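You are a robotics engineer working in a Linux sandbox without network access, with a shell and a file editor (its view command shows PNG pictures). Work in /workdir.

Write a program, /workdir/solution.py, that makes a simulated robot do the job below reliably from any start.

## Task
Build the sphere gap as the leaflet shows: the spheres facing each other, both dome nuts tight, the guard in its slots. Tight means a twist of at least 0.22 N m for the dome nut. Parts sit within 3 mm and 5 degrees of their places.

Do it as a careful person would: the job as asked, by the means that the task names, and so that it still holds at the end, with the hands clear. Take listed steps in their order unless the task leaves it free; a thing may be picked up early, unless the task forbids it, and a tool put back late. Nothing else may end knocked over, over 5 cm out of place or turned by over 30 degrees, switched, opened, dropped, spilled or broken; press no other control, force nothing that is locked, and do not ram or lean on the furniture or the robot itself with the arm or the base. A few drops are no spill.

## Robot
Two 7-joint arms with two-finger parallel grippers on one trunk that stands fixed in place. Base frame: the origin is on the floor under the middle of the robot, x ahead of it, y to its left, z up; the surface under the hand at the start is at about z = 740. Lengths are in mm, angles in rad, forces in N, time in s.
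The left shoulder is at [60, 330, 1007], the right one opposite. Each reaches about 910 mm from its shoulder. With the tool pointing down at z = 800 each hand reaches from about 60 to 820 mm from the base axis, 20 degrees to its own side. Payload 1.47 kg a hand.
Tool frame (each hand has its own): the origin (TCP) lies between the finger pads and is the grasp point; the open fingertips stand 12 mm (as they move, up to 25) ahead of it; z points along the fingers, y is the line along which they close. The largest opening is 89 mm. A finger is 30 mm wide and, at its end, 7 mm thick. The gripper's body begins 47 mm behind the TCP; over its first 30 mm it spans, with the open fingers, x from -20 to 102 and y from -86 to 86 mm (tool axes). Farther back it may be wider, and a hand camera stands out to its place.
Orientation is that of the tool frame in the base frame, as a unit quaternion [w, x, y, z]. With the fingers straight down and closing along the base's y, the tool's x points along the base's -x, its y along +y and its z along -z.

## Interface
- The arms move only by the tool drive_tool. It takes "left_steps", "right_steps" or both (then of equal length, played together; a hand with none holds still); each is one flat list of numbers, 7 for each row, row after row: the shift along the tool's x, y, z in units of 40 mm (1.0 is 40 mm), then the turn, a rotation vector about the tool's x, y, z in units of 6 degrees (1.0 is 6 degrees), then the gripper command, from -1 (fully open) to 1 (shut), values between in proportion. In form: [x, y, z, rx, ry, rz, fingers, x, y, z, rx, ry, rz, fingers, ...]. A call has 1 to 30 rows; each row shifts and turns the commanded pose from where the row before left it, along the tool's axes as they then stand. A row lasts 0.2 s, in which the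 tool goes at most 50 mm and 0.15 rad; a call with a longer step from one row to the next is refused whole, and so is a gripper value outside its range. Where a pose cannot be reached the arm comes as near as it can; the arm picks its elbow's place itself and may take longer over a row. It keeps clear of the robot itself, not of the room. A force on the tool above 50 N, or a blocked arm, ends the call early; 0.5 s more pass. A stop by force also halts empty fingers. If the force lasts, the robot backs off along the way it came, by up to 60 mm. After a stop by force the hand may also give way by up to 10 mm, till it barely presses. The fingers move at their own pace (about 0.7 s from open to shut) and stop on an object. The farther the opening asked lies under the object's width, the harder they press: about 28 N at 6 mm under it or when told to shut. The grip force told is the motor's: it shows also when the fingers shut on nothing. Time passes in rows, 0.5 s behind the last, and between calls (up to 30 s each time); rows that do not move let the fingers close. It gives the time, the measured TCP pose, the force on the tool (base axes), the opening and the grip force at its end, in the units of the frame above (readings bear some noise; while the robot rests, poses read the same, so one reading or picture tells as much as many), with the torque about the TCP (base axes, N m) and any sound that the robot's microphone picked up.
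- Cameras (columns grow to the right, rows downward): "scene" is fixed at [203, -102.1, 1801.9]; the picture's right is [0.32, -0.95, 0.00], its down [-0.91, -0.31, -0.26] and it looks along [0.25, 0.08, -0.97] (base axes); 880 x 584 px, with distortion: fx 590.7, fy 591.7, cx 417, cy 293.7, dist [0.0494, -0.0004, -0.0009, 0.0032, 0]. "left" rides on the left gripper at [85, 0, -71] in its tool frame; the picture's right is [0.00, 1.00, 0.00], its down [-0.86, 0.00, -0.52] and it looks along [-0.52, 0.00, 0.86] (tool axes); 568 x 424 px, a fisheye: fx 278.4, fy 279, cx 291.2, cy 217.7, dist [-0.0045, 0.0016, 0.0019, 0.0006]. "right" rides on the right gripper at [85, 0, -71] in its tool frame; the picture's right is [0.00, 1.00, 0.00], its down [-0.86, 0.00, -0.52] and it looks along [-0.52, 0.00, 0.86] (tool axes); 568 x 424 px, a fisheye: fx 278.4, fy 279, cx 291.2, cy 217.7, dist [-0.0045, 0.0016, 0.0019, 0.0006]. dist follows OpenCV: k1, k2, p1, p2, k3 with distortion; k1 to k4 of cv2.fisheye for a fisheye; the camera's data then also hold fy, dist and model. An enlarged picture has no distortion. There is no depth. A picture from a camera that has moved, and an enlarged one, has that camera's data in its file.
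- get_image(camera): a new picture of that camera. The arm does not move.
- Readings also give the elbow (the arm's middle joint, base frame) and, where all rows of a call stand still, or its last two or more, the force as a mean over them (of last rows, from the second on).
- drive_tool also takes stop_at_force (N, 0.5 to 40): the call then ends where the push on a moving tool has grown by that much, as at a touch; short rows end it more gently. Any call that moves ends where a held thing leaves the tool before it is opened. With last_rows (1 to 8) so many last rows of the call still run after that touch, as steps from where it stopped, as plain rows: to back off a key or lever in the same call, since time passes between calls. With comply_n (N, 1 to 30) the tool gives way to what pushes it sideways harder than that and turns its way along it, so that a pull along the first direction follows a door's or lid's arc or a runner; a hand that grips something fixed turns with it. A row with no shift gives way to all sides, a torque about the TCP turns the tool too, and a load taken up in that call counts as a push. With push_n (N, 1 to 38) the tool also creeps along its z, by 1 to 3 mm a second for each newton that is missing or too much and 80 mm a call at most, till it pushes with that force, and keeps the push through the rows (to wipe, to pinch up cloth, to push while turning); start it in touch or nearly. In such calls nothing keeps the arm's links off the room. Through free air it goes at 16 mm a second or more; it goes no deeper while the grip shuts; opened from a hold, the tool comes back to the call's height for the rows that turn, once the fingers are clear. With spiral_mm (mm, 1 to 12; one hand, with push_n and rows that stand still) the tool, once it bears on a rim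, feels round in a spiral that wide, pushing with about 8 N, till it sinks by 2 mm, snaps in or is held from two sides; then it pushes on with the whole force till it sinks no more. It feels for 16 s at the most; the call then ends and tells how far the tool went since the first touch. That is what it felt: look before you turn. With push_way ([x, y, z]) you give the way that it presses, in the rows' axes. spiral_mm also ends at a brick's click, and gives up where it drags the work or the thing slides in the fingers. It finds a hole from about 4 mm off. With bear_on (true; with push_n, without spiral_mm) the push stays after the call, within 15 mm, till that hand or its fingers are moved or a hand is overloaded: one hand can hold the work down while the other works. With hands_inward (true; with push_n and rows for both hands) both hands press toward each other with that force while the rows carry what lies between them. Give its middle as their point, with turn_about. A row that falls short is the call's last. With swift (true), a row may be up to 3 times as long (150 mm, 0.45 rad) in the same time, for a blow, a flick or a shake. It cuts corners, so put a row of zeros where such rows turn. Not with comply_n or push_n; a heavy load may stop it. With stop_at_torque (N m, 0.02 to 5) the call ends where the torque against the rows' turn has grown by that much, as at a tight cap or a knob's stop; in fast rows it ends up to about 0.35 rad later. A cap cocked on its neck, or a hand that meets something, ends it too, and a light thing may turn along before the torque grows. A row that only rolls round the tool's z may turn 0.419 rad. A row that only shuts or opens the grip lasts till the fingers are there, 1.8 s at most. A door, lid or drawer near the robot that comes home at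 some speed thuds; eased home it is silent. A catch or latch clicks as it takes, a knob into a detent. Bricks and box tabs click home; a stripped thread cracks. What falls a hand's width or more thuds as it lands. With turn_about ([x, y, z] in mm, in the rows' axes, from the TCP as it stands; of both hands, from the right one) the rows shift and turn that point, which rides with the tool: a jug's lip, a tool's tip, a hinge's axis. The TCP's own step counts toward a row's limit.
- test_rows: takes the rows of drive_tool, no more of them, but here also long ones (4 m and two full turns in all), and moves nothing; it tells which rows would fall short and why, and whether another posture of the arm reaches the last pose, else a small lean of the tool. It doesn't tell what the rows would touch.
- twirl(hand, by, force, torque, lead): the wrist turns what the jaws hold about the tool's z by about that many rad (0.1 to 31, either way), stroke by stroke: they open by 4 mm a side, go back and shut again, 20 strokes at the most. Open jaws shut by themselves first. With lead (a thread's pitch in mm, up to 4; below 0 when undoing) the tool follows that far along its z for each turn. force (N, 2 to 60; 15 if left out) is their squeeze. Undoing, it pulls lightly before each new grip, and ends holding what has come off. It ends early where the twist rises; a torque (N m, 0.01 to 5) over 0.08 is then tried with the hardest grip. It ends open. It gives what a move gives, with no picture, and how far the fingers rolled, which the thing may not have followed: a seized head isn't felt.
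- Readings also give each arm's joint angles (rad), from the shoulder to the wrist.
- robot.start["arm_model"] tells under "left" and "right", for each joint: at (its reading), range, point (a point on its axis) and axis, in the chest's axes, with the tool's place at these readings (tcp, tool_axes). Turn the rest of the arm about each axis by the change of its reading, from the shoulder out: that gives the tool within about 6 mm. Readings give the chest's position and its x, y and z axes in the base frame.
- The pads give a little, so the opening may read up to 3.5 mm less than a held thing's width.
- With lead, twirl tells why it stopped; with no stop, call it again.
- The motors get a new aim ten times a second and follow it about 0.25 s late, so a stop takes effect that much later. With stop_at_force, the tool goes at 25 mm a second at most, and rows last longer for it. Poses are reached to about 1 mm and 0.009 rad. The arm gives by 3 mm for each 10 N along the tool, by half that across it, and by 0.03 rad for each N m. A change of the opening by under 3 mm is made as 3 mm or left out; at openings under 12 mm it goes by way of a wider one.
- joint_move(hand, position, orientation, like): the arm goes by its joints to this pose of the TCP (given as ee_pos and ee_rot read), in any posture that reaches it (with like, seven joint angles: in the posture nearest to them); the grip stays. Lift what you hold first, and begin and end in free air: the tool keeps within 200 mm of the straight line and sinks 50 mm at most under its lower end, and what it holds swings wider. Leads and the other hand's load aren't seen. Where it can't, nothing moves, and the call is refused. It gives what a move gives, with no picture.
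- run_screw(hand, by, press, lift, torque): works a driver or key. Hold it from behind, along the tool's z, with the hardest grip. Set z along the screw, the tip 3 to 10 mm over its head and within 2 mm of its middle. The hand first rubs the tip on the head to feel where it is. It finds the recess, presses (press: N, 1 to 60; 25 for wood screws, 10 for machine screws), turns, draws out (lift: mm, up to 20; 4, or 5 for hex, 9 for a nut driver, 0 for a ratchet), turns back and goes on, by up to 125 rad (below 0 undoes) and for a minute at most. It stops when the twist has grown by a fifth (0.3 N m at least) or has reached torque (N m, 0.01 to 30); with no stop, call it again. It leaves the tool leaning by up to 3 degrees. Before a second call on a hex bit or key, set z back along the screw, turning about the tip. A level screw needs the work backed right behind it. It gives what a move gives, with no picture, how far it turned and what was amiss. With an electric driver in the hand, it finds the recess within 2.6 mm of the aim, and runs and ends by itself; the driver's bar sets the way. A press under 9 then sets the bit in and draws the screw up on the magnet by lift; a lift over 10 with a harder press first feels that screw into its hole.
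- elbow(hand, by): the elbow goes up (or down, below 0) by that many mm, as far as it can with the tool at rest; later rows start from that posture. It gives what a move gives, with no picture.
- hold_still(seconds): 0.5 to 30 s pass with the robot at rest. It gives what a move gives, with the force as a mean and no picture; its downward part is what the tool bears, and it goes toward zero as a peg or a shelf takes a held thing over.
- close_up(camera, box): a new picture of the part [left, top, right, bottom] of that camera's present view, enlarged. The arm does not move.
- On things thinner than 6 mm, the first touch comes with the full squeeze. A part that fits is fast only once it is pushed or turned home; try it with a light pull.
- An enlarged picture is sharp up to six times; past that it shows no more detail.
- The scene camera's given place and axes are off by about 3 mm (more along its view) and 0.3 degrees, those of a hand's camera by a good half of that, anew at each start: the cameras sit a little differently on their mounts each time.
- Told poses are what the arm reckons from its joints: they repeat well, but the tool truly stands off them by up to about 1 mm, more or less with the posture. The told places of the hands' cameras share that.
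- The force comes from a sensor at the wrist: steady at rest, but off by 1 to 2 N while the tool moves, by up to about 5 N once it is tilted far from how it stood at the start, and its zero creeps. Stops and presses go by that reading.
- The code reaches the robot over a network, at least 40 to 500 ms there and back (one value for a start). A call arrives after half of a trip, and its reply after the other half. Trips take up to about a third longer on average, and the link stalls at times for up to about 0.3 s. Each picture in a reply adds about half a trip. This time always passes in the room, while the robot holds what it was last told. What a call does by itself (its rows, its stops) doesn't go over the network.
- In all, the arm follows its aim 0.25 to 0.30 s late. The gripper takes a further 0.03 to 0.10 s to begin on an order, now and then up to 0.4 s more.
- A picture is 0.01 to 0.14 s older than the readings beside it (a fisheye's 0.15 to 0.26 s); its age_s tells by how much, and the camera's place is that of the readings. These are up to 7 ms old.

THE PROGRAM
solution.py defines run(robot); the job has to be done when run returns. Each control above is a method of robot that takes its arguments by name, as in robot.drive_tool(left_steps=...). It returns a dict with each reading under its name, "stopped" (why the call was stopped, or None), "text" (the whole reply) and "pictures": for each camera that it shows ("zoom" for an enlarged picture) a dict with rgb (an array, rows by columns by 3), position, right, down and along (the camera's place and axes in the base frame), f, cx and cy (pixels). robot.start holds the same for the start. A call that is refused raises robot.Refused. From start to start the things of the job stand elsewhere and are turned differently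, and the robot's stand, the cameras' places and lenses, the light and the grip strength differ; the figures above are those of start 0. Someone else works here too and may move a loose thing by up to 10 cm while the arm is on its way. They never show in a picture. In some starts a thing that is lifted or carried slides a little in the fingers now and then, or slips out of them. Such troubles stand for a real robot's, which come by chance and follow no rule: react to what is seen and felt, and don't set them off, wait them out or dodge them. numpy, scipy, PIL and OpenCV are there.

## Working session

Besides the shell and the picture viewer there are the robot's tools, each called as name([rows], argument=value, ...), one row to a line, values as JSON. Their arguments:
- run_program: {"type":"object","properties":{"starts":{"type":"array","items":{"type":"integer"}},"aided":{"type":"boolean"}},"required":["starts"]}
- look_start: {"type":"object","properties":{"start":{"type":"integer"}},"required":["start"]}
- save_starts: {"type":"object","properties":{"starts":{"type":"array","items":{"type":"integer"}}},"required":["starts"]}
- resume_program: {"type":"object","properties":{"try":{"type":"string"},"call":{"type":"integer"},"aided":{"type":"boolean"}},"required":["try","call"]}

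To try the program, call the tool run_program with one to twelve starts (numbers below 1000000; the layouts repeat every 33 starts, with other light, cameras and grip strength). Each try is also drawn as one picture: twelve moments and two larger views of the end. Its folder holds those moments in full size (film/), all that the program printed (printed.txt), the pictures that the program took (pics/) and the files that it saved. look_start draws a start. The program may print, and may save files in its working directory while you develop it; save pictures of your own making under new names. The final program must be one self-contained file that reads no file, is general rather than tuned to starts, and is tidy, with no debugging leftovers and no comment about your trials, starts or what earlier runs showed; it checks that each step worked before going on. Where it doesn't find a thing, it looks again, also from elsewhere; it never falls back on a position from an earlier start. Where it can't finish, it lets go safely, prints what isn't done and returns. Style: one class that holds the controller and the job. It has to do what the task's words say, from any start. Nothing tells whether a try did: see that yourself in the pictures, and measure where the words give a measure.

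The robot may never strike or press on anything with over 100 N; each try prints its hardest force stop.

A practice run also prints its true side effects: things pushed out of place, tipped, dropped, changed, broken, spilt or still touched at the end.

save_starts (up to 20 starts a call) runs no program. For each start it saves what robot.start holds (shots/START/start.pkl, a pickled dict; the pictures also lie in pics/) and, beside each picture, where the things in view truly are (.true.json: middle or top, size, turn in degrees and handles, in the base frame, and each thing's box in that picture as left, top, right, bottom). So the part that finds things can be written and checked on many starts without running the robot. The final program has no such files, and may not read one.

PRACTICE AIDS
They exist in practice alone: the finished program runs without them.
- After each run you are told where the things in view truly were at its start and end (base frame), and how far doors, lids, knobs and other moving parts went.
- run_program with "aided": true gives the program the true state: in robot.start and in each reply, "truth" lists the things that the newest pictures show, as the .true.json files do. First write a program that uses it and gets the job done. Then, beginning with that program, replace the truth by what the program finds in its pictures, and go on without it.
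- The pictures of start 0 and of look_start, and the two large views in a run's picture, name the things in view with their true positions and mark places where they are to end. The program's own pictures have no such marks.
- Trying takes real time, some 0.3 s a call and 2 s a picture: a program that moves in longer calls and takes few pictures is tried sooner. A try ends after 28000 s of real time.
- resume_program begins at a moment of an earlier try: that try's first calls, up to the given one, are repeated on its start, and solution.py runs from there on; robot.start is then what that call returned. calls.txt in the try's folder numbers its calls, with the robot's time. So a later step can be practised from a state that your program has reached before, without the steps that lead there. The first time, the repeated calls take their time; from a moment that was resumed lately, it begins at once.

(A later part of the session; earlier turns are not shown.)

```bash
cd /workdir; sed -n 900,1330p solution.py
```

```text
    "electrode": [((-45.0, -51.0), 23.6, ALL_ROUND, (-90, -75, -105, -60, -120), (9, 6, 4), 0.0, True),
                  ((2.0, 9.0, -11.0), 9.6, ALL_ROUND, (-90, -70, -110), (9, 6, 4), 1.5, False),
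                  ((50.0,), 39.7, ALL_ROUND, (-90, -70, -110), (12,), 6.0, False)],
    "nut": [((9.5,), NUT_WIDTH, ALL_ROUND, (0, 15, 30), (7,), 0.0, True),
            ((9.5,), NUT_WIDTH, ALL_ROUND, (0, 15, 30), (3.5,), 3.0, True),
            ((12.0,), NUT_WIDTH, ALL_ROUND, (75, 90), (6, 4), 1.0, False),
            ((6.0,), NUT_WIDTH, ALL_ROUND, (135, 150), (6,), 1.0, False)],
    "guard": [((135.0,), 68.0, (0, 180), (0, 15, 30), (12,), 0.0, True),
              ((135.0, 110.0), 68.0, (0, 180), (45, 60, 75, 90), (12, -10), 1.0, False),
              ((135.0,), 80.0, (90, 270), (45, 60, 75, 90), (12,), 2.0, False),
              ((157.0,), 21.6, ALL_ROUND, (0, 25, 45, 90), (7,), 3.0, False),
              ((89.0, 112.0, 62.0), 4.0, (0, 180), (45, 60, 75, 90, 110), (-14,), 3.0, False, SLOT_Y, -SLOT_Y)],
}


def grips_on(part, seating, lean):
    """The ways to hold a part that is to be set down with a lean: the tool's pose in the
    part's frame, the width and a cost, which counts the tool's least tilt at the end too."""
    found = []
    for alongs, width, ways, pitches, depths, cost, good, *asides in GRIPS[part.kind]:
        first, both_ways = level_roll(part.frame) * (ways is ALL_ROUND), sorted({*pitches, *-np.array(pitches)})
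        for along, aside, way, pitch, depth in product(alongs, asides or [0], ways, both_ways, depths):
            tool = (pose((0, aside, along)) @ spin("z", first + way) @ spin("y", pitch) @ DOWNWARD
                    @ pose(UP * (depth - tip_lead(width))))
            tilt, later = tilt_of(-(part.frame @ tool)[:3, 2]), abs(abs(pitch) - lean)
            if tilt < MOST_TILT and later < LEVEL and (good or not seating):
                flaws = 0.3 * (pitch not in pitches) + 0.8 * depths.index(depth) + 1.2 * (along != alongs[0])
                found.append(Record(tool=tool, width=width, depth=depth, later=later,
                                    cost=cost + flaws + (tilt ** 2 + later ** 2) / 625))
    return sorted(found, key=lambda grip: grip.cost)


@lru_cache(maxsize=None)
def hand_solids(width, opening, swept=0.0):
    """The room that the hand takes between two openings, and as it backs off by swept mm."""
    solids = packed(hand_pieces(width) + (hand_pieces(opening)[:10] if opening != width else []))
    solids.middle[:, 2] -= swept / 2
    solids.half[:, 2] += swept / 2
    return solids


def scenery(things, care=1.0):
    """Things as points, with the margin that is to be kept from each thing and from the table."""
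    clouds = [carry(item.frame, item.shape.cloud) for item in things]
    margins = [MARGINS.get(item.kind, 2.0 if item.fixed else 4.0) for item in things]
    return Record(points=np.concatenate(clouds), margins=care * np.array(margins + [1.5]),
                  owners=np.repeat(np.arange(len(things)), [len(cloud) for cloud in clouds]),
                  loose=np.array([not item.fixed for item in things] + [False]))


def gaps(solids, frame, scene, far=40.0):
    """The gap between solids in a frame and each thing of a scene; the table comes last."""
    local = (scene.points - frame[:3, 3]) @ frame[:3, :3]
    low, high = (solids.middle - solids.half).min(0), (solids.middle + solids.half).max(0)
    near = ((local > low - far) & (local < high + far)).all(1)
    result = np.full(len(scene.margins), far)
    np.minimum.at(result, scene.owners[near], distance(solids, local[near]))
    drop = solids.half * np.abs(frame[2, :3])
    drop = length(drop * solids.round) + (drop * ~solids.round).sum(1)
    result[-1] = (carry(frame, solids.middle)[:, 2] - drop).min() - TABLE
    return result


def crowding(solids, frame, scene):
    """A cost for how near solids come to things; infinite within a margin."""
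    room = gaps(solids, frame, scene) / scene.margins - 1
    return np.inf if room.min() < 0 else 0.6 * np.minimum(scene.margins, 5) @ np.maximum(1 - room / 3, 0) ** 2


def picks(part, scene, seating, lean):
    """The grips for which there is room round a part, the cheapest first."""
    found, itself = [], scenery([part])
    for grip in grips_on(part, seating, lean):
        tool, options = part.frame @ grip.tool, []
        if len(found) > 12 and grip.cost > np.median([pick.cost for pick in found]) + 3:
            break
        if gaps(hand_solids(grip.width, grip.width), tool, itself, 2.0)[0] < -1.5:
            continue
        for spare, cost in ((20, 0.0), (11, 1.5), (7, 3.5)):
            opening = min(grip.width + spare, FULL_OPENING)
            if gaps(hand_solids(opening, opening, HOVER), tool, itself, 5.0)[0] > 2.5:
                options.append((cost + crowding(hand_solids(grip.width, opening, HOVER), tool, scene), opening))
        if options and min(options)[0] < np.inf:
            found.append(Record(**{**vars(grip), "cost": grip.cost + min(options)[0]}, opening=min(options)[1]))
    return sorted(found, key=lambda pick: pick.cost)


# ---------------------------------------------------------------- ways for the arm

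def backed(tool, by):
    return tool @ pose(-UP * by)


def best_leg(arm, joints, start, end):
    """The straight way between two tool poses, turning the other way round if that has more room."""
    swing, ways = wrapped(lean_and_yaw(end)[1] - lean_and_yaw(start)[1]), []
    for laps in (0, -int(np.sign(swing))):
        extent = length(end[:3, 3] - start[:3, 3]) + 120 * abs(swing + 2 * np.pi * laps)
        path = between(start, end, np.linspace(0, 1, 3 + int(extent / 16)), laps)
        reached, room = follow(arm, joints, path[::-3][::-1])
        ways.append(Record(path=path, laps=laps, joints=reached, end=end, room=room, low=False))
        if room > 0 or abs(swing) < 0.1:
            break
    return max(ways, key=lambda way: way.room)


def leg(arm, joints, start, end):
    """A straight way between two tool poses that the arm can go, or None."""
    way = best_leg(arm, joints, start, end)
    return way if way.room > 0 else None


def legs_through(arm, joints, stops):
    """The legs from each tool pose to the next, or None if the arm can't go them all."""
    legs = []
    for start, end in zip(stops, stops[1:]):
        legs.append(leg(arm, legs[-1].joints if legs else joints, start, end))
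        if not legs[-1]:
            return None
    return legs


def forearm_is_clear(arm, legs, scene):
    """Whether the forearm and the wrist keep off the table and the things at the ends of these legs."""
    joints = [carry(arm.chest, arm_state(arm, way.joints)[1]) for way in legs]
    line = np.concatenate([np.r_[np.linspace(points[3], points[5], 6), points[6:]] for points in joints])
    return line[:, 2].min() > TABLE + 70 and length(scene.points[::3, None] - line).min() > 70


def stays_clear(bodies, path, scene, spare=None):
    """Whether bodies that ride with the tool keep clear along a path: by spare mm more than the
    margins or, without that, no less than at the path's lower end, its bearers there aside."""
    for solids, offset in bodies:
        if spare is None:
            least = gaps(solids, min(path[0], path[-1], key=lambda tool: tool[2, 3]) @ offset, scene)
            least = np.where(~scene.loose & (least < 1), -np.inf, np.minimum(least - 1.5, scene.margins))
        else:
            least = scene.margins + spare
        if any((gaps(solids, tool @ offset, scene) < least).any() for tool in path):
            return False
    return True


def route(arm, joints, start, end, bodies, scene, lifts=(0, 0), height=0.0):
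    """A way up, across and down again as three legs, as near to the given height as may be."""
    floors, too_high = (start[2, 3] + lifts[0], end[2, 3] + lifts[1]), [np.inf]
    tops = np.arange(min(floors), max(*floors, TABLE + 370), 18.0)
    for top in tops[np.argsort(np.abs(tops - height - 9))]:
        corners = [raised(tool, max(top, floor) - tool[2, 3]) for tool, floor in zip((start, end), floors)]
        if top > min(too_high) or len(too_high) > 3 or not stays_clear(bodies, corners, scene, 10):
            continue
        legs = legs_through(arm, joints, [start, *corners, end])
        if not legs:
            too_high.append(top)
        elif stays_clear(bodies, legs[1].path, scene, 10):
            upright = [between(one.path[0], one.end, np.linspace(0, 1, 2 * len(one.path))) for one in legs[::2]]
            return legs if all(stays_clear(bodies, path, scene) for path in upright) else None
    return None


def low_route(arm, joints, start, end, bodies, scene, axis):
    """A way for the top-heavy guard close over the table: to an end of the base, then astride the
    post along the electrodes' axis."""
    first, last = (raised(tool, end[2, 3] + 22 - tool[2, 3]) for tool in (start, end))
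    along = (start - end)[:3, 3] @ axis
    out = np.copysign(205, along)
    bend, door = pose(axis * (out - along)) @ first, pose(axis * out) @ last
    for stops in ([], [door], [bend, door]):
        legs = legs_through(arm, joints, [start, first, *stops, last, end])
        if legs and stays_clear(bodies, legs[0].path, scene) and all(
                stays_clear(bodies, way.path, scene, 4) for way in legs[1:-1]):
            return [Record(**{**vars(way), "low": True}) for way in legs]
    return None


def within_reach(arm, tools):
    """A quick test: not too far out, and the camera not turned right at the shoulder."""
    ways = carry(tools, np.array([(0, 0, -247.0)]))[..., 0, :] - carry(arm.chest, arm.points[:1])[0]
    return (length(ways) < 715) & ((unit(ways * (1, 1, 0)) * tools[..., :3, 0]).sum(-1) > -0.96)


def set_downs(arm, part, grip, places, scene, trials, most=4):
    """The best ways to set a part, held by a grip, at one of the places."""
    frames = np.concatenate([alike(part, place.frame) for place in places])
    owners = np.repeat(np.arange(len(places)), len(frames) // len(places))
    tools, start = frames @ grip.tool, part.frame @ grip.tool
    tilts = tilt_of(-tools[:, :3, 2])
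    costs = (np.array([getattr(place, "cost", 0.0) for place in places])[owners] + (tilts ** 2 - grip.later ** 2) / 625
             + 0.2 * (1 - tools[:, :3, 0] @ start[:3, 0]) + length(tools[:, :3, 3] - start[:3, 3]) / 400)
    costs[(tilts > LEVEL) | ~within_reach(arm, tools)] = np.inf
    solids, found = hand_solids(grip.width, min(grip.width + 12, FULL_OPENING), HOVER), []
    for index in np.argsort(costs)[:trials]:
        if costs[index] < np.inf and len(found) < most:
            cost = costs[index] + crowding(solids, tools[index], scene)
            if cost < np.inf and (gaps(part.shape.solids, frames[index], scene) > 4)[scene.loose].all():
                found.append(Record(place=places[owners[index]], frame=frames[index], cost=cost))
    return sorted(found, key=lambda option: option.cost)


def carrying(arm, joints, part, grip, option, scene):
    """The legs on which a held part goes to its place, if the hand can also leave it there."""
    start, end = part.frame @ grip.tool, option.frame @ grip.tool
    bodies = [(hand_solids(grip.width, grip.width), np.eye(4)), (part.shape.solids, inverse(grip.tool))]
    legs = None
    if part.kind == "guard" and option.place.bearer:
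        legs = low_route(arm, joints, start, end, bodies, scene, option.frame[:3, 0])
    legs = legs or route(arm, joints, start, end, bodies, scene, (25, ENTRY[part.kind] + 22))
    away = legs and leg(arm, legs[-1].joints, end, backed(end, HOVER))
    return legs if away and forearm_is_clear(arm, [legs[-1], away], scene) else None


def fetching(arm, joints, tool, part, grip, scene, everything):
    """The legs on which the empty hand gets to hover before a part, and the last one in to it."""
    goal = part.frame @ grip.tool
    bodies = [(hand_solids(grip.opening, FULL_OPENING), np.eye(4))]
    legs = route(arm, joints, tool, backed(goal, HOVER), bodies, everything, height=TRAVEL_HEIGHT)
    last = legs and leg(arm, legs[-1].joints, backed(goal, HOVER), goal)
    return legs + [last] if last and forearm_is_clear(arm, [legs[-1], last], scene) else None


def over_nut(nut, yaw, height):
    """The tool upright over a nut on its stud, with the fingertips that high over the nut's seat."""
    height += TABLE + POST_SEAT + NUT_HEIGHT - NUT_TRAVEL + tip_lead(NUT_WIDTH)
    return pose((*nut.frame[:2, 3], height)) @ spin("z", yaw) @ DOWNWARD


def resting_pose(hand, base, arm, ahead=-150, aside=340, yaw=294):
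    """A pose high over the bench, from the base's middle; the right hand mirrors the left."""
    shoulder, side = carry(arm.chest, arm.points[:1])[0, :2], HANDS[hand]
    way = base[:2] + (ahead, side * aside) - shoulder
    place = shoulder + unit(way) * np.clip(length(way), 260, 590)
    return pose((*place, TABLE + 335)) @ spin("z", side * yaw) @ DOWNWARD


# ---------------------------------------------------------------- the robot and its job

# Tours of the hands over the bench: ahead of the base's middle, aside of it, and the hand's yaw.
SURVEY = ((-110, 170, 15), (-60, 190, 100), (50, 160, 185), (-20, 260, 275))
WIDER_SURVEY = ((-60, 240, 40), (10, 290, 125), (70, 260, 180), (-60, 210, 255))
REST_POSTURE = (0.15, -0.7, -0.2, 2.3, -0.15, 1.5, 1.9)
FIRM_TWIST, LEAST_TWIST, PITCH, NUT_TURNS, STROKE = 0.33, 0.26, 1.5, 3, 255
ATTEMPTS, IDLE_ATTEMPTS, ENOUGH_EDGES = 16, 4, 0.28


class SphereGapBuilder:
    """Drives the robot through the job. A step that goes wrong raises RuntimeError, upon which
    the hands are freed, the bench is looked at anew and the work goes on from what is found."""

    def __init__(self, robot):
        self.robot, self.state = robot, dict(robot.start)
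        chest = pose(self.state["chest position"])
        chest[:3, :3] = np.transpose(self.state["chest axes"])
        self.arms = {}
        for hand in HANDS:
            model = self.state["arm_model"][hand]
            tool = pose(model["tcp"])
            tool[:3, :3] = np.transpose(model["tool_axes"])
            self.arms[hand] = Record(points=np.array(model["point"]), axes=unit(np.array(model["axis"])), chest=chest,
                                     zero=np.array(model["at"]), range=np.array(model["range"]), tool=tool)
        self.opening = dict.fromkeys(HANDS, FULL_OPENING)
        self.mounts, self.lenses = {}, {}
        self.base, self.things, self.views = None, [], []
        self.load, self.care, self.tried = None, 1.0, []

    # ------------------------------------------------------------ controller

    def call(self, name, **arguments):
        try:
            reply = getattr(self.robot, name)(**arguments)
        except self.robot.Refused as refusal:
            raise RuntimeError(f"{name} was refused: {refusal}") from refusal
        self.state.update(reply)
        return reply

    def tool(self, hand):
        w, x, y, z = self.state[hand + "_ee_rot"]
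        return pose(self.state[hand + "_ee_pos"], Rotation.from_quat([x, y, z, w]).as_rotvec())

    def joints(self, hand):
        return np.array(self.state[hand + "_joint angles"])

    def width(self, hand):
        return float(self.state[hand + "_gripper_width"])

    def flat(self, hand, rows):
        """Rows of shifts (mm) and turns (degrees) as the robot takes them."""
        fingers = np.full(len(rows), 1 - 2 * self.opening[hand] / FULL_OPENING)
        return np.c_[np.array(rows) / (40, 40, 40, 6, 6, 6), fingers].ravel().tolist()

    def in_reach(self, hand, legs):
        """Asks the robot whether a hand can go these legs from where it is."""
        count = min(4, 30 // len(legs))
        path = [way.path[round((step + 1) * (len(way.path) - 1) / count)] for way in legs for step in range(count)]
        try:
            reply = self.robot.test_rows(**{hand + "_steps": self.flat(hand, rows_along(np.array([self.tool(hand), *path])))})
        except self.robot.Refused:
            return False
        return "fall short" not in reply["text"]

    def drive(self, rows, **options):
        """Plays rows for each hand. Gives why they were stopped."""
        for first in range(0, max(map(len, rows.values())), 30):
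            chunk = {hand + "_steps": self.flat(hand, steps[first:first + 30]) for hand, steps in rows.items()}
            stopped = self.call("drive_tool", **chunk, **options)["stopped"]
            if stopped:
                return stopped
        return None

    def glide(self, goals, step=45.0, turn=8.0, **options):
        """Moves hands straight to their goals, by at most step mm and turn degrees a row."""
        def rows(hand, count):
            return rows_along(between(self.tool(hand), goals[hand], np.linspace(0, 1, count + 1), laps[hand]))

        laps = {hand: best_leg(self.arms[hand], self.joints(hand), self.tool(hand), goals[hand]).laps for hand in goals}
        needed = max((length(rows(hand, 40).reshape(-1, 2, 3)) / (step, turn)).max() for hand in goals)
        return self.drive({hand: rows(hand, 1 + int(40 * needed)) for hand in goals}, **options)

    def move(self, hand, goal, step=45.0, turn=8.0, exact=False, **options):
        """A move through free air; nothing may stop it."""
        for _ in range(3 if exact else 1):
            miss = inverse(self.tool(hand)) @ goal
            if length(miss[:3, 3]) < 0.2 and length(turn_of(miss)) < 0.003:
                return
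            stopped = self.glide({hand: goal}, step, turn, **options)
            if stopped:
                raise RuntimeError(f"the {hand} hand was stopped: {stopped}")
        if length(self.tool(hand)[:3, 3] - goal[:3, 3]) > 8:
            raise RuntimeError(f"the {hand} hand fell short of its goal")

    def travel(self, hand, legs):
        for way in legs:
            self.move(hand, way.end)

    def unwind(self, hand):
        """Takes a resting arm back to its usual posture, from which the elbow strays with the moves."""
        if np.abs(self.joints(hand) - REST_POSTURE).max() > 0.4:
            with suppress(RuntimeError):
                self.call("joint_move", hand=hand, position=self.state[hand + "_ee_pos"],
                          orientation=self.state[hand + "_ee_rot"], like=list(REST_POSTURE))

    def set_fingers(self, hand, opening):
        self.opening[hand] = min(opening, FULL_OPENING)
        self.drive({hand: np.zeros((2, 6))})

    def look(self, hand, point=None, radius=0.0):
        """A view from a hand's camera: the whole one, or enlarged round a point if that is in it."""
        if point is None:
            picture = self.call("get_image", camera=hand)["pictures"][hand]
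        else:
            lens = self.lenses[hand]
            lens.camera = self.tool(hand) @ lens.offset
            middle = pixels(lens, point[None])[0]
            half = max(40.0, lens.focus[0] * np.arctan(radius / length(point - lens.camera[:3, 3])))
            box = np.clip([middle - half, middle + half], 0, lens.size).astype(int)
            if np.ptp(box, axis=0).min() < half:
                return None
            picture = self.call("close_up", camera=hand, box=box.ravel().tolist())["pictures"]["zoom"]
        view = make_view(picture, self.tool(hand), self.width(hand))
        view.camera, view.side = view.told @ self.mounts.get(hand, np.eye(4)), hand
        view.screens = [self.hand_body(other) for other in HANDS if other != hand]
        if point is None:
            self.lenses[hand] = Record(focus=view.focus, centre=view.centre, lens=view.lens,
                                       size=view.valid.shape[::-1], offset=inverse(view.tool) @ view.told)
        return view

    # ------------------------------------------------------------ knowing the bench

    def hand_body(self, hand):
        """A hand as a thing that hides others and has to be kept clear of."""
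        return thing("hand", self.tool(hand), True, Record(opaque=packed(hand_pieces(self.width(hand))), cloud=HAND.cloud))

    def others(self, *left_out):
        return [item for item in self.things if not any(item is one for one in left_out)]

    def scene(self, hand, *left_out):
        return scenery(self.others(*left_out) + [thing("next bench", self.base.frame, True)]
                       + [self.hand_body(other) for other in HANDS if other != hand], self.care)

    def tour(self, middle, stations, zoom=False):
        """Takes both hands through poses round a middle. Gives the whole and the enlarged views."""
        wide, close = [], []
        for number, station in enumerate(stations):
            self.glide({hand: resting_pose(hand, middle, self.arms[hand], *station) for hand in HANDS})
            wide += [self.look(hand) for hand in HANDS]
            if zoom and number % 2 == 0:
                close += [self.look(hand, middle + 20 * UP, 135) for hand in HANDS]
        return wide, [view for view in close if view]

    def find_base(self):
        """Finds the base, and from it how the cameras sit. Gives the views of the tour round it."""
        places, middle = grid(np.arange(300, 760, 16), np.arange(-320, 321, 16)), np.array([510.0, 0.0, TABLE])
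        views, _ = self.tour(middle, ((-110, 200, 20),))
        for stations in (((-30, 170, 60),), SURVEY[1:]):
            views += self.tour(middle, stations)[0]
            frames = candidates("base", places, painted(views, middle), 3)
            if likeness(SHAPES["base"], frames[:1], views)[0] > 0.4:
                break
        middle = frames[0, :3, 3]
        views, close = self.tour(middle, SURVEY, zoom=True)
        frames = candidates("base", places, painted(views, middle), 3)
        if likeness(SHAPES["base"], frames[:1], views)[0] < 0.35:
            raise RuntimeError("the base is not to be found")
        frame = fitted(SHAPES["base"], frames[0], views, (), 6, (8, 8, 0.1, 1e-3, 1e-3, 0.1))[0]
        frame = frame @ spin("z", 180 * (frame[1, 0] < 0))
        found = []
        for hand in HANDS:
            mine = [[view for view in group if view.side == hand] for group in (views, close)]
            self.mounts[hand], seen = camera_mount(frame, *mine)
            found.append(inverse(frame) @ seen)
            for view in mine[0]:
                view.camera = view.told @ self.mounts[hand]
        shift, turn = np.mean([(off[:3, 3], turn_of(off)) for off in found], 0)
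        frame = frame @ pose(shift, turn)
        self.base = thing("base", pose((*frame[:2, 3], TABLE), turn_of(frame) * UP), True)
        return views

    def survey(self, stations):
        """Looks at the whole bench from all round and finds each thing on it."""
        views = self.tour(self.base.frame[:3, 3], stations)[0] if self.base else self.find_base()
        self.glide({hand: resting_pose(hand, self.base.frame[:3, 3], self.arms[hand]) for hand in HANDS})
        for hand in HANDS:
            self.unwind(hand)
        self.things = things_in(painted(views, self.base.frame[:3, 3]), self.base, self.things)
        for view in views:
            view.paints = view.steps = None
        self.views = views
        for part in [item for item in self.things if not item.fixed]:
            for seat in open_seats(part.kind, self.base, self.things):
                if sits(part, seat.frame, 3):
                    self.check_seated(part, seat)
            if not part.fixed and part.kind != "electrode" and tilt_of(part.frame[:3, 2]) > 8:
```

```bash
cd /workdir; sed -n 1330,1760p solution.py
```

```text
            if not part.fixed and part.kind != "electrode" and tilt_of(part.frame[:3, 2]) > 8:
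                part.views = self.close_ups(part, HANDS)
                part.frame = studied(part, views, self.others(part))

    def glance(self):
        """Makes sure that the loose parts still are where they were."""
        views = [self.look(hand) for hand in HANDS]
        for part in [item for item in self.things if not item.fixed]:
            if not self.shows(part, views, 3) and not self.shows(part, self.close_ups(part, HANDS), 3):
                raise RuntimeError(f"a {part.kind} has moved")

    def shows(self, part, views, reach):
        slack = (1, 1, 1, 0.01, 0.01, 0.01)
        return fitted(part.shape, part.frame, views, self.others(part), reach, slack, pose(middle_of(part)))[1] > ENOUGH_EDGES

    def close_ups(self, part, hands):
        views = [self.look(hand, middle_of(part), length(part.shape.half) + 14) for hand in hands]
        return [view for view in views if view]

    def views_against(self, bearer, part):
        """Both hands' views of a part, each set right by the bearer that it shows too."""
        views = []
        point = (middle_of(part) + part.frame[:3, 3]) / 2
        for eye in HANDS:
            view = self.look(eye, point, max(55.0, length(part.shape.half) + 10))
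            if view:
                seen, met = fitted(bearer.shape, bearer.frame, [view], self.others(bearer), 4,
                                   (2, 2, 0.2, 1e-3, 1e-3, 1e-3), pose(point))
                if met > ENOUGH_EDGES:
                    shift = bearer.frame @ inverse(seen)
                    view.camera, view.tool = shift @ view.camera, shift @ view.tool
                    views.append(view)
        return views

    # ------------------------------------------------------------ choosing the next move

    def plan(self, part, places, seating, *ignored):
        """The best way for either hand to take a part to one of the places, or None."""
        options = []
        for hand, arm in self.arms.items():
            mine = [place for place in places if self.on_side(hand, place.frame[:3, 3])]
            if not mine or not self.on_side(hand, middle_of(part)):
                continue
            scene, best = self.scene(hand, part, *ignored), np.inf
            across = max(-HANDS[hand] * (middle_of(part) - self.base.frame[:3, 3])[1], 0) / 100
            grips = picks(part, scene, seating, tilt_of(mine[0].frame[:3, 2]))
            for grip in [grip for grip in grips if within_reach(arm, part.frame @ grip.tool)][:40]:
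                grip.cost += 2.5 * sum(close_by(part.frame @ grip.tool, tool) for tool in self.tried)
                for option in set_downs(arm, part, grip, mine, scene, 24 if grip.cost < best else 3):
                    best = min(best, grip.cost + option.cost)
                    options.append(Record(hand=hand, part=part, grip=grip, option=option, scene=scene, seating=seating,
                                          cost=grip.cost + option.cost + across))
        fetched = {}
        for plan in sorted(options, key=lambda plan: plan.cost)[:120]:
            arm, key = self.arms[plan.hand], id(plan.grip)
            if key not in fetched:
                fetched[key] = fetching(arm, self.joints(plan.hand), self.tool(plan.hand), part, plan.grip,
                                        plan.scene, self.scene(plan.hand, *ignored))
            plan.legs = fetched[key]
            onward = plan.legs and carrying(arm, plan.legs[-1].joints, part, plan.grip, plan.option, plan.scene)
            if onward and self.in_reach(plan.hand, plan.legs + onward):
                return plan
        return None

    def on_side(self, hand, point):
        return HANDS[hand] * (point - self.base.frame[:3, 3])[1] > -225

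    def plan_aside(self, part, onward=lambda: True, lean=None):
        """A plan to rest a part on a free spot, such that the onward plan can then be made."""
        places, kept = parking(part, self.base, self.things, lean), part.frame
        for _ in range(10):
            plan = self.plan(part, places, False)
            if plan is None:
                break
            part.frame = plan.option.frame
            fits, part.frame = onward(), kept
            if fits:
                return plan
            places = [place for place in places
                      if length((place.frame - plan.option.frame)[:3] @ (0, 0, 100, 1)) > 75]
        return None

    def plan_righting(self, part):
        """A plan to stand a fallen part up, at once or by way of a better spot to lie on.
        A nut may be let go with a lean, from which it rights itself."""
        def at_once():
            return self.plan_aside(part) or part.kind == "nut" and self.plan_aside(part, lean=SELF_RIGHTING)

        return at_once() or self.plan_aside(part, at_once, NUT_RESTS[1] if part.kind == "nut" else 90)

    def gets_stranded(self, part):
        """Whether the parts that go in before it would leave no good grip on a part."""
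        built = [item for item in self.things if item.fixed and item.kind == "post"]
        for kind in ("post", "electrode", "nut"):
            built += [thing(kind, seat.frame, True) for seat in open_seats(kind, self.base, built)]
        scene = scenery(built)
        if any(gaps(part.shape.solids, raised(part.frame, lift), scene)[:-1].min() < 5 for lift in range(0, 150, 8)):
            return True
        scene = scenery(built + [item for item in self.things if item.kind not in STEPS])
        return min([grip.cost for grip in picks(part, scene, True, 90 * (part.kind == "electrode"))], default=np.inf) > 7

    def plan_rescue(self, kind, places, loose):
        """Before the posts go in: a plan to clear away a part that they would hem in."""
        for part in loose:
            if kind == "post" != part.kind and nearness(part, places) < 100 and self.gets_stranded(part):
                yield self.plan_aside(part)

    def plan_progress(self, kind, places, loose):
        """Plans to seat a part or else to stand it up, to make room round it or to grip it anew."""
        wanted = [part for part in loose if part.kind == kind]
        fallen = [part for part in wanted if kind != "electrode" and tilt_of(part.frame[:3, 2]) > 20]
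        for part in wanted:
            yield self.plan(part, places, True)
        for part in fallen:
            yield self.plan_righting(part)
        for part in wanted:
            for other in sorted(loose, key=lambda other: nearness(other, places + [part]))[:4]:
                if other is part or self.plan(part, places, True, other):
                    yield self.plan_aside(other, partial(self.plan, part, places, True))
        for part in fallen:
            for other in sorted(loose, key=lambda other: nearness(other, [part]))[:3]:
                if other is not part:
                    yield self.plan_aside(other, partial(self.plan_righting, part))

    def next_plan(self, kind):
        """What to move next in order to get a part of this kind into its seat."""
        places = open_seats(kind, self.base, self.things)
        loose = sorted((item for item in self.things if places and not item.fixed), key=lambda item: nearness(item, places))
        for planner, self.care in product((self.plan_rescue, self.plan_progress), (1.0, 0.4)):
            for plan in filter(None, planner(kind, places, loose)):
                return plan
        raise RuntimeError(f"no {kind} can be brought to its seat")

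    # ------------------------------------------------------------ handling

    def confirm(self, hand, part, reach):
        """Looks at a part from close by. Gives how far it was from where it was thought to be."""
        fresh, before = self.close_ups(part, [hand]), part.frame
        part.views = part.views[-2:] + fresh
        if part.kind == "nut" and fresh and reach > 5:
            part.frame = way_up(part, fresh[0], self.others(part))
        lean = 0.003 if tilt_of(part.frame[:3, 2]) < 1 else 0.04
        rise = 0.1 if lean < 0.01 and part.frame[2, 3] < TABLE + 1 else 2.0
        part.frame, _ = fitted(part.shape, part.frame, part.views + self.views * (len(part.views) < 2),
                               self.others(part), reach, (3, 3, rise, lean, lean, 0.1), pose(middle_of(part)))
        settle(part)
        if not self.shows(part, fresh, 2):
            raise RuntimeError(f"the {part.kind} is not where it was")
        return length(carry(part.frame, part.shape.cloud) - carry(before, part.shape.cloud)).max()

    def pick(self, plan):
        """Takes hold of the plan's part. Gives False if a close look calls for a new plan."""
        hand, part, grip = plan.hand, plan.part, plan.grip
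        self.opening[hand] = grip.opening
        self.travel(hand, plan.legs[:-1])
        if self.confirm(hand, part, 6) > 6:
            return False
        goal = part.frame @ grip.tool
        self.tried.append(goal)
        self.move(hand, backed(goal, 45), 20)
        self.move(hand, goal, 5, stop_at_force=6)
        self.confirm(hand, part, 4)
        self.move(hand, part.frame @ grip.tool, 5, exact=True)
        self.set_fingers(hand, 0)
        if not -4 < self.width(hand) - grip.width < 2.5:
            self.set_fingers(hand, grip.opening)
            raise RuntimeError(f"the fingers did not close on the {part.kind}")
        part.views = []
        self.load = Record(hand=hand, part=part, grip=Record(**{**vars(grip), "tool": inverse(part.frame) @ self.tool(hand)}))
        return True

    def carry_to(self, option):
        """Lifts the load and takes it over its place; a low way is gone slowly, in short moves."""
        hand, part, grip = self.load.hand, self.load.part, self.load.grip
        self.feel_load()
        legs = carrying(self.arms[hand], self.joints(hand), part, grip, option, self.scene(hand, part))
        if not legs:
            raise RuntimeError(f"there is no way for the {part.kind}")
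        self.move(hand, legs[0].end, 15)
        for way in legs[1:-1]:
            if not way.low:
                self.move(hand, way.end, 25, 6)
                continue
            for stop in way.path[:0:-2][::-1]:
                self.move(hand, stop, 5, 4, stop_at_force=8)
                self.feel_load()

    def feel_load(self):
        """Notes where the load is now, and makes sure that the fingers still hold it."""
        hand, part, grip = self.load.hand, self.load.part, self.load.grip
        part.frame = self.tool(hand) @ inverse(grip.tool)
        if abs(self.width(hand) - grip.width) > 5:
            raise RuntimeError(f"the {part.kind} has left the fingers")

    def sight_load(self, bearer):
        """Measures how the load sits in the fingers, against the bearer if there is one."""
        hand, part, grip = self.load.hand, self.load.part, self.load.grip
        self.feel_load()
        tool, views = self.tool(hand), self.views_against(bearer, part) if bearer else self.close_ups(part, HANDS)
        pivot = tool @ pose(UP * (tip_lead(grip.width) - grip.depth))
        slack = (1.5, 1.5, 2, 0.003, 0.01, 0.003) if part.kind == "nut" else (4, 1.5, 4, 0.01, 0.15, 0.01)
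        for chosen in (views, [view for view in views if view.side == hand]):
            frame, met = max((fitted(part.shape, raised(part.frame, -slid), chosen, self.others(part), 7, slack, pivot)
                              for slid in (0, 5, 10)), key=lambda trial: trial[1])
            if met > ENOUGH_EDGES:
                break
        else:
            raise RuntimeError(f"the {part.kind} is not to be made out in the fingers")
        change = length(carry(frame, part.shape.cloud) - carry(part.frame, part.shape.cloud)).max()
        part.frame, grip.tool = frame, inverse(frame) @ tool
        return change

    def lower(self, frame, height, force):
        """Lowers the load from a height over a pose till it bears. Gives how far above it is then."""
        hand, part, grip = self.load.hand, self.load.part, self.load.grip
        goal = frame @ grip.tool
        self.move(hand, raised(goal, height), 5, 4, exact=True, stop_at_force=10)
        self.glide({hand: raised(goal, -7)}, 1.5, stop_at_force=force)
        part.frame = self.tool(hand) @ inverse(grip.tool)
        return self.tool(hand)[2, 3] - goal[2, 3]

    def insert(self, option):
        """Puts the load into its seat, feeling round if it catches on the rim."""
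        hand, part, grip = self.load.hand, self.load.part, self.load.grip
        entry, bearer = ENTRY[part.kind], option.place.bearer
        self.sight_load(bearer)
        over = option.frame @ grip.tool
        self.move(hand, raised(over, max(self.tool(hand)[2, 3] - over[2, 3], entry + 10)), 12, 4)
        shifts = [(0, 0)] * 2 + [(size * np.cos(way), size * np.sin(way)) for size, count in ((1.0, 4), (2.0, 8))
                                 for way in np.arange(count) * 2 * np.pi / count]
        for number, shift in enumerate(shifts):
            self.move(hand, raised(option.frame @ grip.tool, entry + 6), 12, 4, exact=True)
            if number in (0, 1, 6):
                self.sight_load(bearer)
            if self.lower(pose((*shift, 0)) @ option.frame, entry + 4, 5 if part.kind == "electrode" else 7) < 2.2:
                return
            self.move(hand, raised(self.tool(hand), entry + 6 - (part.frame[2, 3] - option.frame[2, 3])), 8)
        raise RuntimeError(f"the {part.kind} does not go into its seat")

    def put_down(self, option):
        self.sight_load(None)
        if self.lower(option.frame, 10, 3) > 6:
            raise RuntimeError(f"the {self.load.part.kind} does not get down to the table")

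    def let_go(self):
        hand, self.load = self.load.hand, None
        self.set_fingers(hand, self.width(hand) + 12)
        self.move(hand, backed(self.tool(hand), HOVER), 15)

    def withdraw(self, hand):
        """Takes an empty hand to its place of rest."""
        tool, rest = self.tool(hand), resting_pose(hand, self.base.frame[:3, 3], self.arms[hand])
        legs = route(self.arms[hand], self.joints(hand), tool, rest, [(hand_solids(self.opening[hand], FULL_OPENING), np.eye(4))],
                     self.scene(hand), height=TRAVEL_HEIGHT)
        self.glide({hand: legs[0].end if legs else raised(tool, max(TRAVEL_HEIGHT - tool[2, 3], 0))})
        self.opening[hand] = FULL_OPENING
        self.move(hand, rest)
        self.unwind(hand)

    def check_seated(self, part, seat):
        """Measures a part against its bearer, and notes whether it sits in its seat."""
        lean = 0.003 if part.kind == "nut" else 0.03
        part.frame, met = fitted(part.shape, part.frame, self.views_against(seat.bearer, part), self.others(part),
                                 5, (2, 2, 2, lean, lean, 0.05), pose(middle_of(part)))
        part.fixed = met > ENOUGH_EDGES and sits(part, seat.frame, 1.6 if part.kind == "nut" else 1)
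        return part.fixed

    def carry_out(self, plan):
        hand, part = plan.hand, plan.part
        if not self.pick(plan):
            return self.withdraw(hand)
        self.carry_to(plan.option)
        if plan.seating:
            self.insert(plan.option)
            self.let_go()
            if not self.check_seated(part, plan.option.place):
                raise RuntimeError(f"the {part.kind} is not in its seat")
        else:
            self.put_down(plan.option)
            self.let_go()
            settle(part)
            part.views = self.close_ups(part, HANDS)
            self.confirm(hand, part, 8)
        return self.withdraw(hand)

    # ------------------------------------------------------------ tightening

    def twist(self, hand):
        """The torque with which the hand tightens."""
        return float(self.state[hand + "_wrist_torque"][2])

    def roll(self, hand, degrees, step, lead=0.0, **options):
        count = 1 + int(0.999 * abs(degrees) / step)
        return self.drive({hand: [(0, 0, lead * degrees / count / 360, 0, 0, degrees / count)] * count}, **options)

    def grip_nut(self, hand, nut, yaw, height):
        """Rolls the open hand back to a yaw, with its fingertips that high over the nut's seat, and grips."""
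        self.roll(hand, -((yaw - np.degrees(lean_and_yaw(self.tool(hand))[1]) + 20) % 360 - 20), 22)
        self.move(hand, over_nut(nut, yaw, height), 5, stop_at_force=8)
        self.move(hand, over_nut(nut, yaw, height), 5, stop_at_force=8)
        free = self.twist(hand)
        self.set_fingers(hand, 0)
        if abs(self.width(hand) - NUT_WIDTH) > 4:
            self.set_fingers(hand, NUT_OPENING)
            raise RuntimeError("the fingers did not close on the nut")
        return free

    def tighten(self, nut):
        """Runs a nut down its stud, stroke by stroke above the electrode, then pulls it tight
        in a deeper grip with the fingers at both sides of the electrode."""
        hand = "left" if (nut.frame[:3, 3] - self.base.frame[:3, 3])[1] > 0 else "right"
        arm, self.opening[hand] = self.arms[hand], NUT_OPENING
        way = nut.frame[:3, 3] - carry(arm.chest, arm.points[:1])[0]
        first = np.degrees(np.arctan2(way[1], way[0])) + 315
        across = first - 30 - (first - 30 - np.degrees(np.arctan2(*self.base.frame[1::-1, 0]))) % 180
        legs = route(arm, self.joints(hand), self.tool(hand), over_nut(nut, first - 110, 50),
                     [(hand_solids(NUT_WIDTH, FULL_OPENING), np.eye(4))], self.scene(hand), height=TRAVEL_HEIGHT)
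        if not legs:
            raise RuntimeError("there is no way to the nut")
        self.travel(hand, legs)
        views = self.close_ups(nut, [hand])
        if views:
            nut.frame = way_up(nut, views[0], self.others(nut))
        if tilt_of(nut.frame[:3, 2]) > 20:
            nut.fixed = False
            return self.withdraw(hand)
        self.move(hand, over_nut(nut, first, 40))
        nut.frame, met = fitted(nut.shape, nut.frame, views + self.close_ups(nut, [hand]), self.others(nut),
                                4, (2, 2, 2, 0.003, 0.003, 0.003))
        if met < ENOUGH_EDGES:
            raise RuntimeError("the nut is not on its stud")
        for stroke in range(8):
            self.grip_nut(hand, nut, first, 9)
            bears = self.roll(hand, STROKE, 12 if stroke < NUT_TURNS * 360 // STROKE else 4, PITCH, stop_at_torque=0.1)
            self.set_fingers(hand, NUT_OPENING)
            if bears:
                self.move(hand, over_nut(nut, across + 15, 10))
                nut.tight = self.pull_tight(hand, self.grip_nut(hand, nut, across + 15, 4))
                self.set_fingers(hand, NUT_OPENING)
                self.move(hand, backed(self.tool(hand), HOVER if nut.tight else 8), 15)
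            if nut.tight:
                return self.withdraw(hand)
        raise RuntimeError("the nut does not come tight")

    def pull_tight(self, hand, free):
        """Turns on by small steps till the twist is firm, then eases the post back in its socket."""
        most = 0.0
        for _ in range(20):
            self.roll(hand, 1.5, 1.5, PITCH)
            most = max(most, self.twist(hand) - free)
            if most > FIRM_TWIST:
                break
        for _ in range(4):
            self.roll(hand, -1, 1)
            if self.twist(hand) - free < 0.03:
                break
        self.roll(hand, -1.5, 1.5)
        return most > LEAST_TWIST

    # ------------------------------------------------------------ the job

    def still_to_do(self):
        """The first step that is not done, or None."""
        for kind, count in STEPS.items():
            seated = [part for part in self.things if part.kind == kind and part.fixed]
            if kind == "nut" and not all(nut.tight for nut in seated):
                return "tighten"
            if len(seated) < count:
                return kind
        return None

    def work(self):
        """Does the steps that are left, in their order."""
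        for number in range(24):
            step = self.still_to_do()
            if step is None:
                return
            if number:
                self.glance()
            if step == "tighten":
                self.tighten(next(part for part in self.things if part.kind == "nut" and part.fixed and not part.tight))
            else:
                self.carry_out(self.next_plan(step))

    def free_hands(self):
        """After a mishap: sets down what is still held and takes both hands out of the way."""
        if self.load and abs(self.width(self.load.hand) - self.load.grip.width) < 5:
            hand, part, grip = self.load.hand, self.load.part, self.load.grip
            scene = self.scene(hand, part)
            with suppress(RuntimeError):
                self.sight_load(None)
            with suppress(RuntimeError):
                for option in set_downs(self.arms[hand], part, grip, parking(part, self.base, self.things), scene, 90, 30):
                    if carrying(self.arms[hand], self.joints(hand), part, grip, option, scene):
                        self.carry_to(option)
                        break
            with suppress(RuntimeError):
                self.glide({hand: raised(self.tool(hand), TABLE - self.tool(hand)[2, 3])}, 3, stop_at_force=3)
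        if self.load:
            with suppress(RuntimeError):
                self.let_go()
        for hand in 2 * list(HANDS) if self.base else ():
            with suppress(RuntimeError):
                self.withdraw(hand)

    def build(self):
        idle = 0
        for _ in range(ATTEMPTS):
            grips = len(self.tried)
            try:
                self.survey(WIDER_SURVEY if idle % 2 else SURVEY)
                self.work()
            except RuntimeError as trouble:
                print(f"Trouble: {trouble}.")
                self.free_hands()
            idle = idle + 1 if len(self.tried) == grips else 0
            if idle == IDLE_ATTEMPTS or not self.still_to_do():
                break
        left = self.still_to_do()
        print(f"Not finished: the step '{left}' and those after it are not done." if left else "The sphere gap is built.")


def run(robot):
    SphereGapBuilder(robot).build()
```

```bash
cd /workdir; awk 'length>120{print FILENAME":"FNR": "length}' dev/[a-z]_*.py; python3 -m pyflakes solution.py 2>&1 | head; python3 - <<'E'
import ast,re,collections
src=open('solution.py').read()
t=ast.parse(src)
names=collections.Counter(re.findall(r'[A-Za-z_]\w*',src))
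for n in ast.walk(t):
    if isinstance(n,(ast.FunctionDef,ast.ClassDef)) and names[n.name]<2: print('unused def',n.name)
    if isinstance(n,ast.Name) and isinstance(n.ctx,ast.Store) and names[n.id]<2: print('unused var',n.id,n.lineno)
    if isinstance(n,ast.arg) and names[n.arg]<2: print('unused arg',n.arg)
    if isinstance(n,ast.keyword) and n.arg and names[n.arg]<2: print('once kw',n.arg,n.lineno)
for f in ast.walk(t):
    if isinstance(f,ast.FunctionDef):
        loads={x.id for x in ast.walk(f) if isinstance(x,ast.Name) and isinstance(x.ctx,ast.Load)}
        for x in ast.walk(f):
            if isinstance(x,ast.Name) and isinstance(x.ctx,ast.Store) and x.id not in loads and x.id!='_': print('local unused',f.name,x.id)
        for a in f.args.args:
            if a.arg not in loads and a.arg!='self': print('arg unused',f.name,a.arg)
E
grep -n "open(\|import \|print(" solution.py; cat dev/sub.py
```

```text
dev/f_job.py:63: 126
dev/f_job.py:138: 123
dev/f_job.py:212: 126
dev/f_job.py:298: 121
dev/f_job.py:326: 124
dev/f_job.py:367: 126
dev/f_job.py:451: 130
dev/f_job.py:591: 123
dev/f_job.py:618: 122
python3.13: No module named pyflakes
unused def run
unused def __init__
once kw maxsize 932
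once kw initial 837
once kw default 1429
once kw stop_at_torque 1663
once kw endpoint 195
once kw like 1238
2:from contextlib import suppress
3:from functools import lru_cache, partial
4:from itertools import product
5:from types import SimpleNamespace as Record
7:import cv2
8:import numpy as np
9:from scipy.spatial import cKDTree
10:from scipy.spatial.transform import Rotation
1743:                print(f"Trouble: {trouble}.")
1749:        print(f"Not finished: the step '{left}' and those after it are not done." if left else "The sphere gap is built.")
def sub(f,*pairs):
    s=open(f).read()
    for a,b in zip(pairs[::2],pairs[1::2]):
        assert s.count(a)==1,(f,a,s.count(a))
        s=s.replace(a,b)
    open(f,'w').write(s)
```

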